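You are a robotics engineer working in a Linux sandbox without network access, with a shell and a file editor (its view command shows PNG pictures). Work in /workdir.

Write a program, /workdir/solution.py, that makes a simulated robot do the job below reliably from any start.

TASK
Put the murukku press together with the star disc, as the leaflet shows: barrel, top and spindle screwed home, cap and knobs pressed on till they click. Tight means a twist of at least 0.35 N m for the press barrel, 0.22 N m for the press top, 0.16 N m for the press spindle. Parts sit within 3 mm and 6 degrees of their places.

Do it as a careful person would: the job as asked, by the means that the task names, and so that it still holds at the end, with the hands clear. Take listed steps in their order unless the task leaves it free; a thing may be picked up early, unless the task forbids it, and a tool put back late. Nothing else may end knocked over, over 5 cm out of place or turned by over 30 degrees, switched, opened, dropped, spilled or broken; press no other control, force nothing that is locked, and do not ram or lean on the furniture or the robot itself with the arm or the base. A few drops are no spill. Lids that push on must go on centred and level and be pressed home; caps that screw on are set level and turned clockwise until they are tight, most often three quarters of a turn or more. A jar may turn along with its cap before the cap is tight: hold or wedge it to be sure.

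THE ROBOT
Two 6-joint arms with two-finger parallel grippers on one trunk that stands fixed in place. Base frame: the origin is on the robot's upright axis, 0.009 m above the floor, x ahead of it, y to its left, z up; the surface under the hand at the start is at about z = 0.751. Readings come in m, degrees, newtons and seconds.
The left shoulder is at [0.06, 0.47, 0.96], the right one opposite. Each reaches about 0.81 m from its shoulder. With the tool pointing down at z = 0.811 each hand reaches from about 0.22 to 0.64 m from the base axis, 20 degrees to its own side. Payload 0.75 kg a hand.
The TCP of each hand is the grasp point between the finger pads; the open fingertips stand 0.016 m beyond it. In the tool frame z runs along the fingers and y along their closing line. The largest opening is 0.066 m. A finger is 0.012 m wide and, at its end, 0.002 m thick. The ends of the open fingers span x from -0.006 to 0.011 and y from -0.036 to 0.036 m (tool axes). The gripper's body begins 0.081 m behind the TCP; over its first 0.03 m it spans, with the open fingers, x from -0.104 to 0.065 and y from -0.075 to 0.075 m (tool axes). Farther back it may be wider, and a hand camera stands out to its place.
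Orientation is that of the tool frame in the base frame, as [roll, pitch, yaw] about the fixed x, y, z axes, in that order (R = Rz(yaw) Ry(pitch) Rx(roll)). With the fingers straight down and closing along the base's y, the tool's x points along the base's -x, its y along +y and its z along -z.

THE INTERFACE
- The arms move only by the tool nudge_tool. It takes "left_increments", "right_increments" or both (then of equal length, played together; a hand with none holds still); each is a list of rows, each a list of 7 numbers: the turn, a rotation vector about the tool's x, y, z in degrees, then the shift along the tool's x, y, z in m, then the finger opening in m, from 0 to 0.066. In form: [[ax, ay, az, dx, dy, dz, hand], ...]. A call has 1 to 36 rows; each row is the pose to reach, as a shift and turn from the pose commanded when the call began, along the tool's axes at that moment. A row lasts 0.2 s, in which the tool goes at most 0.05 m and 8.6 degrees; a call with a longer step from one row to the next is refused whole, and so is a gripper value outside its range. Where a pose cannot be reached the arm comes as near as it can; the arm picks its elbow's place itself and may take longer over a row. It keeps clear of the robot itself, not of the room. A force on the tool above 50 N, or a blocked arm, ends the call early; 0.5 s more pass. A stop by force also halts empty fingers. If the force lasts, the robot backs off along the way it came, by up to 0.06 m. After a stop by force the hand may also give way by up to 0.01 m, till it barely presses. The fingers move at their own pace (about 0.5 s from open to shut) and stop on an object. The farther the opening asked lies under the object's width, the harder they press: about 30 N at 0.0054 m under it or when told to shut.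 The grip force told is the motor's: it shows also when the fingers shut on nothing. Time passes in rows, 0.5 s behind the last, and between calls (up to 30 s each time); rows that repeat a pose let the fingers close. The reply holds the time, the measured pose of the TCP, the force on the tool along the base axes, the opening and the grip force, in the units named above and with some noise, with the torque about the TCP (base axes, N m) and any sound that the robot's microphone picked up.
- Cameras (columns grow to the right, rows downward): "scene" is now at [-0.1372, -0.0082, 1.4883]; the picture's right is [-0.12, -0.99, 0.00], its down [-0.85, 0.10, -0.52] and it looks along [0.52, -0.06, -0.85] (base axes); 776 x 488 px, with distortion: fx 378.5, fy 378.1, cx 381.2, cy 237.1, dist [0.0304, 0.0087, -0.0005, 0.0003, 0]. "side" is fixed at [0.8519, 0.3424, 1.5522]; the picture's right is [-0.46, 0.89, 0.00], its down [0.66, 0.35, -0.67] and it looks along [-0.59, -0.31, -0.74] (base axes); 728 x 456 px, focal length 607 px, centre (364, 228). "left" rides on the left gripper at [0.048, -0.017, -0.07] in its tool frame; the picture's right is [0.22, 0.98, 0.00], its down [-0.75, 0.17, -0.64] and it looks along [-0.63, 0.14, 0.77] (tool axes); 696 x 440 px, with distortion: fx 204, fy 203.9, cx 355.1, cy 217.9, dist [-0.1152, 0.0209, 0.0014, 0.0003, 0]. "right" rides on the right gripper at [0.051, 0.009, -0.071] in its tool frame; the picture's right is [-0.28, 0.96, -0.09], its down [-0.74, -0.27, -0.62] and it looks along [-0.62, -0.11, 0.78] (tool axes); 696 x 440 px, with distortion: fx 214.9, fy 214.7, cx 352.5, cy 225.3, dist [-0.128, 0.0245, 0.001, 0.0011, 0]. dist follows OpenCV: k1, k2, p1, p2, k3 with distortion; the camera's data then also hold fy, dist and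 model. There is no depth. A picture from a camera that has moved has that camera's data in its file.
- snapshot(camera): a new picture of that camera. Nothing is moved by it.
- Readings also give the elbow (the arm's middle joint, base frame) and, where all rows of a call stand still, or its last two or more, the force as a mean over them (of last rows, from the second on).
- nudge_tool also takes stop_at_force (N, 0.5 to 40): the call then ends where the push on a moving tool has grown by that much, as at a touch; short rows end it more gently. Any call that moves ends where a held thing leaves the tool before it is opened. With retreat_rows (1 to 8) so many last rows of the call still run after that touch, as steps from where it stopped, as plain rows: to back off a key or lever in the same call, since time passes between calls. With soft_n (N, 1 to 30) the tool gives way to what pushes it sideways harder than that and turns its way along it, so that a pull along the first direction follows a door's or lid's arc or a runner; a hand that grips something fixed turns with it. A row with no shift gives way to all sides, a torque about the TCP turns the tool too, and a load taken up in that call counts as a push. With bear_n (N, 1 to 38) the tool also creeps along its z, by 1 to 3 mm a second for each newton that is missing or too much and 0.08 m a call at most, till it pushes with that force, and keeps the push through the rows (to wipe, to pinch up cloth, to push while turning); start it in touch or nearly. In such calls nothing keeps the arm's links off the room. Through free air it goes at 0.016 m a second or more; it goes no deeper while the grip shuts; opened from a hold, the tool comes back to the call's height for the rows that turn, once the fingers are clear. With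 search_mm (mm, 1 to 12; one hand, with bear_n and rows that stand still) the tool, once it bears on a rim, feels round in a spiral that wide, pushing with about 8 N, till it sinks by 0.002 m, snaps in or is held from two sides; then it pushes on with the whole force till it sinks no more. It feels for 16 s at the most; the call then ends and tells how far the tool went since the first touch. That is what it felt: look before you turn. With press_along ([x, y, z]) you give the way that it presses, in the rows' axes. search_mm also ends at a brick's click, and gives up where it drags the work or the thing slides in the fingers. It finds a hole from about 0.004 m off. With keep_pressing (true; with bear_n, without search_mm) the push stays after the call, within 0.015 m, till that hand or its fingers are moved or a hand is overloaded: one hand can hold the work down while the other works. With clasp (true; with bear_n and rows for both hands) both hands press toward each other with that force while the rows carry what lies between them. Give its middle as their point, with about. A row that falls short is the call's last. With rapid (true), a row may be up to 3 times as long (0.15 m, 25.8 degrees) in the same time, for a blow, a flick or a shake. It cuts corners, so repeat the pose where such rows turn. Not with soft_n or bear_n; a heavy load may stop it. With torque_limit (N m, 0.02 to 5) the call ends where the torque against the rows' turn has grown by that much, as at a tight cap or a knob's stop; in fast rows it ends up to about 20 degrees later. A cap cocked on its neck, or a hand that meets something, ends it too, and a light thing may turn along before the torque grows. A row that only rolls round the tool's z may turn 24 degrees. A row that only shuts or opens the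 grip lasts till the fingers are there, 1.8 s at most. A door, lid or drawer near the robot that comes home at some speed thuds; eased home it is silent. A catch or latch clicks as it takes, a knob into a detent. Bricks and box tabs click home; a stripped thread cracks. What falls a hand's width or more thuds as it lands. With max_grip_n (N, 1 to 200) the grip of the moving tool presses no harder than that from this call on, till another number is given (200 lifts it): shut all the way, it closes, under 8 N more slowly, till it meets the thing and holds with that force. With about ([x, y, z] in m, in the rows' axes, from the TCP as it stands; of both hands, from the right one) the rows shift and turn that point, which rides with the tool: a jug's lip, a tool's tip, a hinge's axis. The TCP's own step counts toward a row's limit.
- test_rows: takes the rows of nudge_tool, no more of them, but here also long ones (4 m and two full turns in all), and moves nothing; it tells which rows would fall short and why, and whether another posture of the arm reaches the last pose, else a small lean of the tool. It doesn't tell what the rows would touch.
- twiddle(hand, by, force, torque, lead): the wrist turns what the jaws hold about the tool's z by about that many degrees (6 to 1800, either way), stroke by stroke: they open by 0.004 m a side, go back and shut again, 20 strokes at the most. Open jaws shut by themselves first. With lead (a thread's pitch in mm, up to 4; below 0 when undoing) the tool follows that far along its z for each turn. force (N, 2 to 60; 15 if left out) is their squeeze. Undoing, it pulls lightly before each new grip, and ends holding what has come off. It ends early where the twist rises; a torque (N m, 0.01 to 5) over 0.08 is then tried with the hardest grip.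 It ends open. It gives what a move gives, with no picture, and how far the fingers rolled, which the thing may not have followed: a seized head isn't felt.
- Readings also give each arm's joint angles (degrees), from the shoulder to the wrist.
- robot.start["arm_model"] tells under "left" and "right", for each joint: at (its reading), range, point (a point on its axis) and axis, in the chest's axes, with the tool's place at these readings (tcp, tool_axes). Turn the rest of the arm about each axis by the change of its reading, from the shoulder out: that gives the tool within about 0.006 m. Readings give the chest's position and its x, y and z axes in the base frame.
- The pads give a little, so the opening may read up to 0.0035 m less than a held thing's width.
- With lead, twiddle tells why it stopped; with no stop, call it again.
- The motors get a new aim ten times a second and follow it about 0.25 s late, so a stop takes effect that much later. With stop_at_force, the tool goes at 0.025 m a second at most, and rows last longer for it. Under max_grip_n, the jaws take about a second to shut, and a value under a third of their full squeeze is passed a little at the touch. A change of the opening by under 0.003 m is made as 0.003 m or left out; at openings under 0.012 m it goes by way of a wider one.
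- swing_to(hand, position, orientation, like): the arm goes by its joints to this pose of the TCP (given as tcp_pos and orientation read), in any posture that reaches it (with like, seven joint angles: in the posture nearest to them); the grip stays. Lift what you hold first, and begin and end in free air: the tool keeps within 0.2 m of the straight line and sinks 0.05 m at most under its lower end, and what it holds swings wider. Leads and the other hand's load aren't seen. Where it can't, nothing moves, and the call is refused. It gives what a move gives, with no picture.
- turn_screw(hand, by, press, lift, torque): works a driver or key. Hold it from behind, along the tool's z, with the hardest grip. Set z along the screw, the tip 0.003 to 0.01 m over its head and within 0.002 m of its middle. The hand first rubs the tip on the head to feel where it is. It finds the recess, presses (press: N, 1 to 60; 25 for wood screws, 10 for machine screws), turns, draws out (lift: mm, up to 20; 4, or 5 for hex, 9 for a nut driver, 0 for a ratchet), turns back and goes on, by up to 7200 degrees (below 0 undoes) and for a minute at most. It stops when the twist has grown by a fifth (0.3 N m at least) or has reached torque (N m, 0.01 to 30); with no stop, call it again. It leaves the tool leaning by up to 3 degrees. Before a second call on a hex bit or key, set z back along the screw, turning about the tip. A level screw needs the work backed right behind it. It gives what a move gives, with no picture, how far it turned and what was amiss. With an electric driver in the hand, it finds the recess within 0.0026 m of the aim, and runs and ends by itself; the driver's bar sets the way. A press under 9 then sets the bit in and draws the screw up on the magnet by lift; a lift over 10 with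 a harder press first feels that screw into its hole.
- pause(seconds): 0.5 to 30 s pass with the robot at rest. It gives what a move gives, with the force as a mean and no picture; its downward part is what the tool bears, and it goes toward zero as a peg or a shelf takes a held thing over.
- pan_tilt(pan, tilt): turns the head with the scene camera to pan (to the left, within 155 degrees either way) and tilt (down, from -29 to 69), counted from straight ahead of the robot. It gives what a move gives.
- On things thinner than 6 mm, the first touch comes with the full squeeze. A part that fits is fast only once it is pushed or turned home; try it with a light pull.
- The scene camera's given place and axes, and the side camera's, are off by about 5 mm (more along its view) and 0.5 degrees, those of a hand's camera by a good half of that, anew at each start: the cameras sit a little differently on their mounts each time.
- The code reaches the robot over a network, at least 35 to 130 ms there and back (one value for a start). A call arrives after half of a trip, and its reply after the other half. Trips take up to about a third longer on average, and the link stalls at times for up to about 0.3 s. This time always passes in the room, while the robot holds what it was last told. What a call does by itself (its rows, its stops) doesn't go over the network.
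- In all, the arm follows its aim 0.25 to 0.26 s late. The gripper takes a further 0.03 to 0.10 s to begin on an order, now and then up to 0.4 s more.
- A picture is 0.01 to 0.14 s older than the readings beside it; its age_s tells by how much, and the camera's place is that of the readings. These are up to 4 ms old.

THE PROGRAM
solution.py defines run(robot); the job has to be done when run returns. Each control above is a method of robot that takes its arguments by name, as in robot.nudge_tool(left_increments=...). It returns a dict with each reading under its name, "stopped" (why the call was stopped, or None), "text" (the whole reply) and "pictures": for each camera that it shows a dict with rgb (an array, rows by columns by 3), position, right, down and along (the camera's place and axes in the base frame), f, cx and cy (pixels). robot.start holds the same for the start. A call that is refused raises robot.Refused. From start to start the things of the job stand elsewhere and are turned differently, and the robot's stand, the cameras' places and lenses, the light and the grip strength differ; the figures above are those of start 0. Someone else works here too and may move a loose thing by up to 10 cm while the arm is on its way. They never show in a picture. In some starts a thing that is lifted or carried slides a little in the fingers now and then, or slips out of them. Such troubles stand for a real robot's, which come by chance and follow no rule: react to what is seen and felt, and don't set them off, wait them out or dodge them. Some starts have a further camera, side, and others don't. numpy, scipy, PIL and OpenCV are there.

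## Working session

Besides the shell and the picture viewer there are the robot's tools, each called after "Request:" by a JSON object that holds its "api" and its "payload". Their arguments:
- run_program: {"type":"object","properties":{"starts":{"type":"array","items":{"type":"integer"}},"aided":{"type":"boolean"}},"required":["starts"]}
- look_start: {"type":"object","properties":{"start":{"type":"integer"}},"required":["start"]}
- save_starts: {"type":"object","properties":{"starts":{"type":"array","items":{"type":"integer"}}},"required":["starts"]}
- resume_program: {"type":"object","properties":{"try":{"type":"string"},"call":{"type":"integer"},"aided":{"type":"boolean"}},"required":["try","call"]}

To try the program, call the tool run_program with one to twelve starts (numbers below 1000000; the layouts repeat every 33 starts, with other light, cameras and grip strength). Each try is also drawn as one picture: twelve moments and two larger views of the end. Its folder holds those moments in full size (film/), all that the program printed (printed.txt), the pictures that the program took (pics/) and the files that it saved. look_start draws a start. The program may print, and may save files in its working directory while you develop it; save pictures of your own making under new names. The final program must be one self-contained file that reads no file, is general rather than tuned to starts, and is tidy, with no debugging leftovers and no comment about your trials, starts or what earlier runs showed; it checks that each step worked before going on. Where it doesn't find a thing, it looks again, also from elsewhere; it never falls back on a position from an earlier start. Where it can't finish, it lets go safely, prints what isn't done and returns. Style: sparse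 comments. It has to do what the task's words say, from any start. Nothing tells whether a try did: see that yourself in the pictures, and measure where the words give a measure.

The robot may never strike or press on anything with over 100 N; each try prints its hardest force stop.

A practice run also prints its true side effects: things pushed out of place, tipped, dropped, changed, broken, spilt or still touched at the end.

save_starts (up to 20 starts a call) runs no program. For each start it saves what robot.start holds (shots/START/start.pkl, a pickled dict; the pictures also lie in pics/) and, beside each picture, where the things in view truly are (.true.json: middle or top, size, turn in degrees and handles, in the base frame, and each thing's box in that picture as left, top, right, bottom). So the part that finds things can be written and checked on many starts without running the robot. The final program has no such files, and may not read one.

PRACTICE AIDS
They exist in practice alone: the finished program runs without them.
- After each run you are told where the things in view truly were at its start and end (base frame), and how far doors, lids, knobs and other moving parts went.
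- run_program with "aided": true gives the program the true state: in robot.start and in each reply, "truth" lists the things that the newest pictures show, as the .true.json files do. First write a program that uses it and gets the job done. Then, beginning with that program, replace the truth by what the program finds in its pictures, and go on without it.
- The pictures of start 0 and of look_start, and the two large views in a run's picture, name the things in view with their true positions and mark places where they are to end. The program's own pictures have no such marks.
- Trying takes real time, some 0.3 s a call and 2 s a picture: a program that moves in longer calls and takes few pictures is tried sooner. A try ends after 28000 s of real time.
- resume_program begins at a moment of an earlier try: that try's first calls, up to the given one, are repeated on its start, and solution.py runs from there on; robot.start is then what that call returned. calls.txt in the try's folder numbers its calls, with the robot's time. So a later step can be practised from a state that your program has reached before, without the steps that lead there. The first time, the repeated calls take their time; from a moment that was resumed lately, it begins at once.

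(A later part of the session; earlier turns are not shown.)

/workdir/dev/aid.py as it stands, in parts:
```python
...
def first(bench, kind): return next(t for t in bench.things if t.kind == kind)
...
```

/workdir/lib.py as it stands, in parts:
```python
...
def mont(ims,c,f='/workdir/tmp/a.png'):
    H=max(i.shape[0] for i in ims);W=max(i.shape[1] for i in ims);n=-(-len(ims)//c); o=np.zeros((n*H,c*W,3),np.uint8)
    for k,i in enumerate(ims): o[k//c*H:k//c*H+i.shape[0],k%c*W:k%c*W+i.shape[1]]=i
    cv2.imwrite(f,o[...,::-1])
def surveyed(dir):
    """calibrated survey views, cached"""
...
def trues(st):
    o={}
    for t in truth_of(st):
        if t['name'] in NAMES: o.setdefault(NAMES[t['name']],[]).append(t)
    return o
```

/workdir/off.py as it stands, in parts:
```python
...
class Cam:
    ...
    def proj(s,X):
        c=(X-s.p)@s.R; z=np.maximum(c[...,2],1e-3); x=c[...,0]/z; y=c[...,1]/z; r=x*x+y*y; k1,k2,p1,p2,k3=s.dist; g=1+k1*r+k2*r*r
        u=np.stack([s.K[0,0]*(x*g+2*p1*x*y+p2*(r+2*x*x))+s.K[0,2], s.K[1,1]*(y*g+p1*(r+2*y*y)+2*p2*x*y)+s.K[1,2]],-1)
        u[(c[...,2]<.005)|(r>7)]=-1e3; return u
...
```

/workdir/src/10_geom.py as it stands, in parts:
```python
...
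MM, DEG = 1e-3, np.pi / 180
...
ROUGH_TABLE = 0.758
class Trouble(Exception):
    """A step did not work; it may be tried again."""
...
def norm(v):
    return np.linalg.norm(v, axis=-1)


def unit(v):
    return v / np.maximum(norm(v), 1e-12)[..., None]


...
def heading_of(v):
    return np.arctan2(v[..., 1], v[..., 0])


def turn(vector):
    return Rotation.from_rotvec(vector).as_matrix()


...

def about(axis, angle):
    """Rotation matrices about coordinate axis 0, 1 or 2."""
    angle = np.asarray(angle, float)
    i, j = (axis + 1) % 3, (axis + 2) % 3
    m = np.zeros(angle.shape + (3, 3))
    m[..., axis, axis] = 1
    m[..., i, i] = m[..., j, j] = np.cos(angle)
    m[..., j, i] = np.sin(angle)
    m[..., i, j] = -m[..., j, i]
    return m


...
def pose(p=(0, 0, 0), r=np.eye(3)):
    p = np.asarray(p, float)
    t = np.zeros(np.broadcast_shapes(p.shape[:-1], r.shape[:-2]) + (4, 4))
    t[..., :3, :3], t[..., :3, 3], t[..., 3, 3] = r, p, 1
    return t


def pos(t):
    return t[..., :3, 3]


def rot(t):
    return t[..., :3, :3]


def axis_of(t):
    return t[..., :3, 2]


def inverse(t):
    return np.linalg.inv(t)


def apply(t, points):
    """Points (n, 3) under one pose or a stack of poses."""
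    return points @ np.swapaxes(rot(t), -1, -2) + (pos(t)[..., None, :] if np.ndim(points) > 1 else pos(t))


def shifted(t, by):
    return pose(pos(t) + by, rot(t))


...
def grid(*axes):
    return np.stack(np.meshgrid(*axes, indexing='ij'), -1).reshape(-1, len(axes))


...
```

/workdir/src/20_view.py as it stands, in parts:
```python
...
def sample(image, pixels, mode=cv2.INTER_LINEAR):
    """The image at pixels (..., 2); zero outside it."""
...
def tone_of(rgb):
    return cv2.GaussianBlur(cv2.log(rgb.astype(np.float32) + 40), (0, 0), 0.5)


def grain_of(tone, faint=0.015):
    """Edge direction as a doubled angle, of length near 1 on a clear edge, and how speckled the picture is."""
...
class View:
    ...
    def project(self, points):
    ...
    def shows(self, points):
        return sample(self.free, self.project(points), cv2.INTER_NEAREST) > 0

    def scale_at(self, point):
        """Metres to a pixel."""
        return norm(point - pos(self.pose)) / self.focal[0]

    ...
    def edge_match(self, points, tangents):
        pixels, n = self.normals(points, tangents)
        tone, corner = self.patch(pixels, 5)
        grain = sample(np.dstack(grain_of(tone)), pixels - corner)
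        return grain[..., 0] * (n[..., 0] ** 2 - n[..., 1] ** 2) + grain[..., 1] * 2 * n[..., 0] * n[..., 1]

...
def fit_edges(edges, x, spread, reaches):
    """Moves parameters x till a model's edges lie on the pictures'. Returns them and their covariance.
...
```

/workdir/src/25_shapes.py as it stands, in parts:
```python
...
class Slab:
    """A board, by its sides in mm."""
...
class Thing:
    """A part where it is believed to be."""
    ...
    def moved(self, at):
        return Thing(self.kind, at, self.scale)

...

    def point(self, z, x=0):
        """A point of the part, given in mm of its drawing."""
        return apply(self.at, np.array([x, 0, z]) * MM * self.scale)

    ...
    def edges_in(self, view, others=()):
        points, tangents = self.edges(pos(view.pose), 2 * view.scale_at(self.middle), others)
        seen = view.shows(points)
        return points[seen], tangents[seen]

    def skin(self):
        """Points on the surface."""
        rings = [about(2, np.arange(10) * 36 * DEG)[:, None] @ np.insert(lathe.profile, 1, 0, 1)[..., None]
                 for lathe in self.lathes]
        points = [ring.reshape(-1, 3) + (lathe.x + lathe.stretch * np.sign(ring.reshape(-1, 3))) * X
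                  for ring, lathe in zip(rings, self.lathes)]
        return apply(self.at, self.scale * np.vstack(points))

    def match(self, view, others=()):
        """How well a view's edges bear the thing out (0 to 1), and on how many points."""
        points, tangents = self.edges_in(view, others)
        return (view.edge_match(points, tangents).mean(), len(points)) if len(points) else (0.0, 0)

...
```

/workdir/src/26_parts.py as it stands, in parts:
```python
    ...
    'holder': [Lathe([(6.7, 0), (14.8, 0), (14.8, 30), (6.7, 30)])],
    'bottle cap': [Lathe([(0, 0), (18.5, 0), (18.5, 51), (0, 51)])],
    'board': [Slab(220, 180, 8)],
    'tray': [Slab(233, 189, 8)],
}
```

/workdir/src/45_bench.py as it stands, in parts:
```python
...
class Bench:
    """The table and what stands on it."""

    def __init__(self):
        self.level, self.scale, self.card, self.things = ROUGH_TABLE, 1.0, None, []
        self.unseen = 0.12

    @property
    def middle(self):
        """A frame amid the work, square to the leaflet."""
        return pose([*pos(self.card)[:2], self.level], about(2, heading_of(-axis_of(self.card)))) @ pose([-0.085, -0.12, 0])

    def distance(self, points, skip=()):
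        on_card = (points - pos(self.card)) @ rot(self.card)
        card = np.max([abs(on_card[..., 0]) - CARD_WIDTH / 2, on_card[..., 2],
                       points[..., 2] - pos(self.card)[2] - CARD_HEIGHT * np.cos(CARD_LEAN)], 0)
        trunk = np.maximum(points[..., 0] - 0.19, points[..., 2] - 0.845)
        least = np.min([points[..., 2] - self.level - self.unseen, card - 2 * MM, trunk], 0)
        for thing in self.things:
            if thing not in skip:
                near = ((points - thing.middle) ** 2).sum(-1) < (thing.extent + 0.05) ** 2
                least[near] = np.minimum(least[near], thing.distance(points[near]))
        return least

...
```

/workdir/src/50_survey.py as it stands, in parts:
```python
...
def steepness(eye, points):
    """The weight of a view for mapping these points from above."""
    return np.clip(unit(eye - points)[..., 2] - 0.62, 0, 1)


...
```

```bash
cd /workdir && python - <<'E'
p='src/25_shapes.py'; s=open(p).read()
s=s[:s.index("    def match(self")]+'''    def flipped(self):
        return self.moved(self.at @ pose(self.height * Z, about(0, np.pi)))

    def levelled(self):
        """The thing stood straight, on whichever end is lower."""
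        r = uprighting(axis_of(self.at) * np.sign(axis_of(self.at)[2]))
        return self.moved(pose(self.middle, r) @ pose(-self.middle) @ self.at)

    def agreement(self, views, others=()):
        """How well the views' edges bear the thing out, from 0 to 1."""
        edges = [(view, *self.edges_in(view, others)) for view in views]
        return np.concatenate([np.zeros(10)] + [view.edge_match(p, t) for view, p, t in edges if len(p)]).mean()

    def fitted(self, *arguments, **options):
        return fit_together([self], *arguments, **options)[0]


def fit_together(things, views, shift, tilt=0, reaches=(3, 1.5, 1), others=(), growth=0):
    """The things, moved as one onto their edges in the views; shift, tilt and growth tell how far they may be off."""
    middle = things[-1].middle

    def placed(x):
        r = turn(x[3:6])
        return [Thing(t.kind, pose(middle + x[:3] + (1 + x[6]) * r @ (pos(t.at) - middle), r @ rot(t.at)),
                      t.scale * (1 + x[6])) for t in things]

    def edges(x):
        group = placed(x)
        for view in views:
            found = [t.edges_in(view, [o for o in (*group, *others) if o is not t]) for t in group]
            points, tangents = (np.vstack(column) for column in zip(*found))
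            local = (points - middle - x[:3]) @ turn(x[3:6]) / (1 + x[6])
            yield view, lambda y, local=local: middle + y[:3] + (1 + y[6]) * local @ turn(y[3:6]).T, tangents

    spread = np.r_[shift * np.ones(3), tilt * np.ones(3), growth] + 1e-6
    return placed(fit_edges(edges, np.zeros(7), spread, reaches)[0])
'''
s=s.replace('''    def skin(self):
        """Points on the surface."""
        rings = [about(2, np.arange(10) * 36 * DEG)[:, None] @ np.insert(lathe.profile, 1, 0, 1)[..., None]''','''    def skin(self):
        """Points on the surface."""
        rings = [about(2, np.arange(12) * 30 * DEG)[:, None] @ np.insert(lathe.profile, 1, 0, 1)[..., None]''')
s=s.replace('''    def point(self, z, x=0):''','''    @property
    def tilt(self):
        return np.arccos(np.clip(axis_of(self.at)[2], -1, 1))

    def point(self, z, x=0):''')
open(p,'w').write(s)
p='src/10_geom.py'; s=open(p).read()
s=s.replace('''def about(axis, angle):''','''def uprighting(axis):
    """The least rotation that makes this axis point up."""
    across = np.cross(axis, Z)
    return turn(unit(across) * np.arctan2(norm(across), axis[2]))


def about(axis, angle):''')
open(p,'w').write(s)
p='src/26_parts.py'; s=open(p).read()
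s=s.replace("    'tray': [Slab(233, 189, 8)],\n","").replace("Slab(220, 180, 8)","Slab(220, 179, 8)")
open(p,'w').write(s)
E
cat > src/55_find.py <<'E'


# ---------------------------------------------------------------- finding things

# Spans of redness and yellowness.
BRASS, GREY, WOOD = [(0.08, 0.2), (0.45, 1.3)], [(-0.08, -0.12), (0.06, 0.05)], [(0.2, -0.05), (0.45, 0.32)]
# Each loose thing's colour and the tilts at which it can rest, with the plainest to see first.
LOOKS = {'disc': (BRASS, [0]), 'top': (BRASS, [0, 90, 180]), 'piston': (GREY, [0, 100, 180]),
         'barrel': (BRASS, [0, 92, 180]), 'holder': (None, [0]), 'bottle cap': (None, [0, 90]),
         'handle': (GREY, [0, 90, 180]), 'cap': (GREY, [0, 90, 180]), 'knob': (WOOD, [0, 88, 180]),
         'spindle': (GREY, [0, 76, 84, 96])}


def resting(kind, scale):
    """The thing in each way that it can lie, with its middle over the origin."""
    for tilt in LOOKS[kind][1]:
        thing = Thing(kind, pose(r=about(0, tilt * DEG)), scale)
        flat = shifted(thing.at, -thing.middle * [1, 1, 0] - thing.skin()[:, 2].min() * Z)
        period = 2 * np.pi if tilt % 180 else np.pi if kind == 'handle' else 0.01
        for yaw in np.arange(0, period, min(6 * MM / thing.extent, 0.3)):
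            yield thing.moved(pose(r=about(2, yaw)) @ flat)


def stencil(thing, count=40):
    """Points, channels and weights that tell the thing from above; edges of each direction count alike."""
    points, tangents = thing.edges(np.array([0.001, 0, 0.6]), 2 * MM)
    angle = 2 * heading_of(tangents)
    rarity = np.cumsum(1 / np.exp(1.5 * np.cos(angle - angle[:, None])).sum(1))
    edge = np.searchsorted(rarity, np.arange(0.5, count) / count * rarity[-1])
    speckled = thing.kind == 'spindle' and thing.tilt > 0.5
    body = apply(thing.at, grid([-4 * MM, 0, 4 * MM], [0], np.linspace(0.05, 0.95, 12 * speckled) * thing.height))
    return (np.vstack([points[edge], points[edge], body]), np.repeat([0, 1, 2], [count, count, len(body)]),
            np.r_[np.cos(angle[edge]), -np.sin(angle[edge]), np.ones(len(body))] / count)


class Relief:
    """The edges on which several views agree, in level layers over the table."""
    CELL = np.array([1.5, 1.5, 3]) * MM

    def __init__(self, views, corner, size):
        self.corner = corner
        nx, ny, layers = (np.array(size) / self.CELL / [8, 8, 1]).astype(int)
        self.grain = np.zeros((layers, 3, 8 * nx, 8 * ny), np.float32)
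        for k, layer in enumerate(self.grain):
            nodes = grid(8 * np.arange(-1, nx + 1) + 3.5, 8 * np.arange(-1, ny + 1) + 3.5, [k]) * self.CELL
            nodes = apply(corner, nodes).reshape(nx + 2, ny + 2, 3)
            total = np.full(layer.shape[1:], 0.15, np.float32)
            for view in views:
                steep = steepness(pos(view.pose), nodes)
                used = np.flatnonzero(steep.any(0))
                if len(used) > 3:
                    pixels, weight = (cv2.resize(np.float32(m[:, used]), None, fx=8, fy=8)[8:-8, 8:-8]
                                      for m in (view.project(nodes), steep))
                    weight *= cv2.remap(view.free, pixels, None, cv2.INTER_NEAREST)
                    tone = tone_of(cv2.remap(view.rgb, pixels, None, cv2.INTER_LINEAR))
                    span = slice(8 * used[0], 8 * used[-2])
                    layer[..., span] += weight * grain_of(tone, 0.03)
                    total[:, span] += weight
            layer /= total

    def cells(self, points):
        return apply(inverse(self.corner), points) / self.CELL

    def erase(self, points):
        """Drops the edges over and under a body that is known."""
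        outline = cv2.convexHull(np.int32(self.cells(points).round()[:, [1, 0]].copy()))
        keep = np.ones(self.grain.shape[2:], np.uint8)
        self.grain *= cv2.erode(cv2.fillConvexPoly(keep, outline, 0), np.ones((3, 3)))

    def line_strength(self, frames):
        """How clear an edge runs along each frame's y."""
        cells = self.cells(apply(frames, grid([0], np.arange(-0.4, 0.4, 0.01), [0])))
        return -sample(self.grain[round(cells[0, 0, 2]), 0], cells[..., [1, 0]]).mean(1)

    def candidates(self, shapes, levels, count):
        """The scores and places where one of these shapes, set on one of these levels, fits best."""
        shape, found = self.grain.shape[2:], []
        for thing in shapes:
            points, channels, weights = stencil(thing)
            for level in levels:
                lift = (level - pos(self.corner)[2]) * Z
                score = np.zeros(shape, np.float32)
                for (*cell, k), channel, weight in zip(((points + lift) / self.CELL).round().astype(int), channels, weights):
                    into, source = (tuple(slice(max(s * d, 0), n + min(s * d, 0)) for d, n in zip(cell, shape)) for s in (-1, 1))
                    cv2.scaleAdd(self.grain[min(k, len(self.grain) - 1), channel][source], weight, score[into], score[into])
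                for _ in range(count):
                    _, best, _, (j, i) = cv2.minMaxLoc(score)
                    cv2.circle(score, (j, i), 8, 0, -1)
                    found.append((best, thing.moved(self.corner @ shifted(thing.at, self.CELL * [i, j, 0] + lift))))
        chosen = []
        for best, thing in sorted(found, key=lambda pair: -pair[0]):
            near = [t for _, t in chosen if norm(thing.middle - t.middle) < thing.extent]
            same = any(norm(thing.middle - t.middle) < 0.012 and axis_of(thing.at) @ axis_of(t.at) > 0.7 for t in near)
            if len(near) < 4 and not same:
                chosen.append((best, thing))
            if len(chosen) == count:
                break
        return chosen


def nearest_views(views, point, count=8):
    return sorted((v for v in views if v.shows(point)), key=lambda v: v.scale_at(point))[:count]


def tones_at(points, view):
    return np.log(sample(view.rgb, view.project(points[view.shows(points)])) + 20.0)


def balance_white(views, chain, card):
    paper = apply(card, grid(np.linspace(-0.19, 0.19, 16), np.linspace(0.02, 0.27, 12), [0]))
    tones = np.vstack([tones_at(paper, v) for v in views if v.chain is chain])
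    tones = tones[tones.max(1) < np.log(270)]
    chain.white = np.median(tones - tones[:, 1:2], 0)


def miscolour(thing, views):
    """How far the thing's colour, against the leaflet's white, lies from what it should be."""
    span = LOOKS[thing.kind][0]
    points = thing.middle + 0.6 * (thing.skin() - thing.middle)
    hue = np.median(-np.diff(np.vstack([tones_at(points, v) - v.chain.white for v in views] + [0 * X])), 0)
    return norm(hue - np.clip(hue, *span)) if span else 0


def starriness(disc, views):
    """The star disc has a hole in its middle and nothing round it; the others have holes or a slot farther out."""
    spots = grid(*[np.arange(-16, 16.1, 0.8) * MM] * 2, [2.5 * MM])
    radius, points = norm(spots[:, :2]) / MM, apply(disc.at, spots * disc.scale)
    tones = [tones_at(points, v) for v in views if v.shows(points).all()] or [0 * points]
    marks = norm(np.mean([t - np.median(t, 0) for t in tones], 0))
    return marks[radius < 4].mean() / (np.percentile(marks[(radius > 9) & (radius < 16)], 95) + 0.01)


def find_fixtures(bench, relief, views):
    """The stand, which gives the table's height and the parts' size, the boards and the table's front edge."""
    sizes = [Thing('stand', pose(), scale) for scale in np.arange(0.88, 1.14, 0.02)]
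    score, stand = relief.candidates(sizes, bench.level + np.arange(-18, 22, 3) * MM, 1)[0]
    if score < 0.25:
        raise Trouble('the stand is not to be seen')
    stand = stand.fitted(nearest_views(views, stand.middle, 12), 3 * MM, growth=0.02)
    bench.level, bench.scale, bench.press = pos(stand.at)[2], stand.scale, [stand.moved(pose(pos(stand.at)))]
    x, yaw = grid(np.arange(-0.185, -0.08, MM), np.arange(-6, 6, 0.2) * DEG).T
    fronts = bench.middle @ pose(x[:, None] * X, about(2, yaw))
    bench.front = fronts[relief.line_strength(fronts).argmax()]
    shapes = [Thing('board', pose(r=about(2, yaw * DEG)), scale)
              for scale, yaw in grid(np.arange(0.88, 1.15, 0.02), np.arange(75, 105, 1.5))]
    bench.boards = []
    for score, board in relief.candidates(shapes, [bench.level], 8):
        if len(bench.boards) < 2 and all(norm(board.middle - b.middle) > 0.2 for b in bench.boards):
            bench.boards.append(board.fitted(nearest_views(views, board.middle, 12), (X + Y) * 2 * MM, Z * DEG, growth=0.01))
            note('board', score)


def find_loose(bench, relief, views, kinds):
    """As many of these things as the views show, wherever and however they lie."""
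    relief.erase(apply(bench.card, grid([-0.21, 0.21], [0, 0.5], [0])))
    relief.erase(apply(bench.front, grid([-0.2, -0.02], [-0.7, 0.7], [0])))
    stand, bench.loose = bench.press[0], []
    relief.erase(Thing('top', stand.at, 1.2 * stand.scale).skin())
    for kind in filter(kinds.count, LOOKS):
        heights = [0, 8, 17] if kind == 'disc' else [0, 8, 14] if kind in ('cap', 'knob') else [0, 8]
        rated, count = [], kinds.count(kind)
        for score, thing in relief.candidates(resting(kind, bench.scale), stand.point(0)[2] + np.array(heights) * MM * bench.scale,
                                              6 + 4 * count):
            near = nearest_views(views, thing.middle)
            level = kind != 'handle' and np.sin(thing.tilt) < 0.1
            thing = thing.fitted(near, 3 * MM, 0 if level else 5 * DEG, others=bench.solids)
            merit = thing.agreement(near, bench.solids) + 0.6 * score - 1.5 * miscolour(thing, near)
            if abs(bench.distance(thing.skin()).min()) < (12 if kind == 'disc' else 5) * MM:
                rated.append((merit, thing))
        for merit, thing in sorted(rated, key=lambda pair: -pair[0]):
            if all(norm(thing.middle - t.middle) > 0.016 and t.distance(thing.skin()).min() > -4 * MM for t in bench.loose):
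                note(kind, merit, count)
                if count and merit > 0.42:
                    bench.loose.append(thing)
                    relief.erase(thing.skin())
                    count -= 1
                else:
                    break
E
python - <<'E'
p='/workdir/src/45_bench.py'; s=open(p).read()
old=s[s.index("    def __init__(self):\n        self.level"):s.index("    @property\n    def middle")]
s=s.replace(old,'''    def __init__(self):
        self.level, self.scale, self.card, self.front = ROUGH_TABLE, 1.0, None, None
        self.press, self.loose, self.boards = [], [], []
        self.unseen = CLUTTER

    @property
    def solids(self):
        return self.press + self.loose

''').replace("for thing in self.things:","for thing in self.solids + self.boards:").replace("PAD = ","CLUTTER = 0.12\nPAD = ")
open(p,'w').write(s)
E
cat >> lib.py <<'E'
NOTES=[]
def note(*a): NOTES.append(a)
def draw(im,proj,things,eye,col=(255,0,0),sp=.001):
    for t in things:
        for u in proj(t.edges(eye(t),sp)[0]).round().astype(int):
            if 0<=u[1]<im.shape[0] and 0<=u[0]<im.shape[1]: im[u[1],u[0]]=col
E
cat > tmp/d3.py <<'E'
from lib import *
for d in sys.argv[1:]:
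    V,ch,card,_=surveyed('runs/026_start'+d); V=V[1:]; T=trues(int(d)); [balance_white(V,c,card) for c in ch.values()]; NOTES.clear()
    bench=Bench(); bench.card=card; bench.unseen=0; t0=time.process_time()
    R=Relief(V,bench.middle@pose([-.19,-.58,-.021]),(.42,1.1,.129)); find_fixtures(bench,R,V); find_loose(bench,R,V,list(LOOKS)+['disc','disc','knob'])
    off=bench.press[0].middle-T['stand'][0]['centre']
    print(d,'%.0fs'%(time.process_time()-t0),'worst %.1f'%max(min(norm(t.middle-off-x['centre']) for x in T[t.kind])/MM for t in bench.loose if t.kind in T),len(bench.loose),' '.join(('%s %d' if n[2:]!=(0,) else '%.0s/%d')%(n[0][:3],100*n[1]) for n in NOTES),'star',np.array([starriness(t,nearest_views(V,t.middle)) for t in bench.loose if t.kind=='disc']))
    pickle.dump((bench.level,bench.scale,bench.card,bench.front,[[(t.kind,t.at,t.scale) for t in l] for l in(bench.press,bench.loose,bench.boards)]),open('tmp/b%s.pkl'%d,'wb'))
    F=bench.middle@pose([.18,.46,.014],about(2,np.pi)); P=apply(F,grid(np.arange(255),np.arange(780),[0])*.0013).reshape(255,780,3); S=0;W=1e-6
    for v in V: px=v.project(P); w=steepness(pos(v.pose),P)**2*sample(v.free,px,0); S=S+sample(v.rgb,px)*w[...,None]; W=W+w
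    im=np.uint8(S/W[...,None]); pr=lambda p:apply(inverse(F),p)[:,1::-1]/.0013; draw(im,pr,bench.solids+bench.boards,lambda t:t.middle+[.001,0,2],(0,60,255))
    cv2.line(im,*np.int32(pr(apply(bench.front,grid([0],[-.6,.6],[0])))),(255,0,0)); cv2.imwrite('tmp/m%s.png'%d,im)
E
./py tmp/d3.py 1 3 4 5 6 > tmp/o1 & ./py tmp/d3.py 7 11 12 15 17 > tmp/o2; wait; cat tmp/o1 tmp/o2; ./py -c "
from lib import *
mont([cv2.imread('tmp/m%d.png'%d) for d in (1,3,4,5,6,7,11,12,15,17)],2)"
```

```text
1 22s worst 3.6 13 boa 51 boa 49 dis 121 dis 121 dis 100 /54 top 83 /34 pis 99 /28 bar 64 /39 hol 96 /38 bot 63 /32 han 76 /36 cap 101 /3 kno 68 kno 54 /36 spi 62 /-15 star [0.16 2.55 0.45]
3 19s worst 5.2 13 boa 55 boa 52 dis 125 dis 123 dis 109 /56 top 88 /35 pis 100 /28 bar 65 /33 hol 98 /22 bot 81 /34 han 79 /38 cap 105 /12 kno 86 kno 83 /40 spi 61 /23 star [0.13 5.28 0.61]
4 19s worst 30.4 10 boa 53 boa 50 dis 128 dis 122 dis 112 /52 top 81 /27 pis 63 /29 bar 64 /40 hol 34 bot 76 /28 han 62 /4 cap 117 /-29 kno 41 spi 72 /-13 star [0.14 4.62 0.87]
5 19s worst 1.4 12 boa 59 boa 59 dis 115 dis 101 dis 86 /59 top 83 /26 pis 99 /7 bar 21 hol 105 /22 bot 81 /33 han 63 /4 cap 108 /3 kno 90 kno 58 /40 spi 61 /27 star [0.08 2.07 0.98]
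6 19s worst 2.9 12 boa 62 boa 58 dis 135 dis 128 dis 81 /55 top 90 /37 pis 94 /35 bar 80 /25 hol 27 bot 76 /35 han 72 /29 cap 113 /4 kno 88 kno 86 /39 spi 62 /23 star [0.17 8.04 2.41]
7 22s worst 2.4 13 boa 50 boa 46 dis 128 dis 119 dis 117 /57 top 80 /37 pis 93 /36 bar 60 /2 hol 104 /30 bot 93 /36 han 78 /27 cap 111 /30 kno 74 kno 74 /35 spi 66 /9 star [0.16 4.15 0.69]
11 19s worst 3.5 10 boa 46 boa 42 dis 120 dis 117 dis 64 /51 top 76 /-14 pis 99 /26 bar 54 /30 hol 23 bot 57 /24 han 32 cap 93 kno 82 kno 38 spi 78 /38 star [9.38 0.18 0.83]
12 19s worst 4.9 12 boa 53 boa 52 dis 126 dis 125 dis 125 /52 top 83 /42 pis 100 /14 bar 65 /33 hol 101 /28 bot 33 han 67 /27 cap 72 /52 kno 83 kno 70 /31 spi 72 star [0.98 0.12 6.71]
15 19s worst 3.6 13 boa 55 boa 49 dis 132 dis 132 dis 105 /63 top 95 /37 pis 102 /23 bar 84 /5 hol 101 /27 bot 72 /35 han 61 /6 cap 99 /9 kno 81 kno 76 /34 spi 71 /9 star [0.08 5.42 0.85]
17 19s worst 3.7 13 boa 61 boa 60 dis 129 dis 125 dis 111 /60 top 90 /27 pis 94 /23 bar 61 /3 hol 102 /26 bot 73 /36 han 83 /33 cap 109 /10 kno 81 kno 58 /37 spi 54 /12 star [3.07 0.13 1.13]
```

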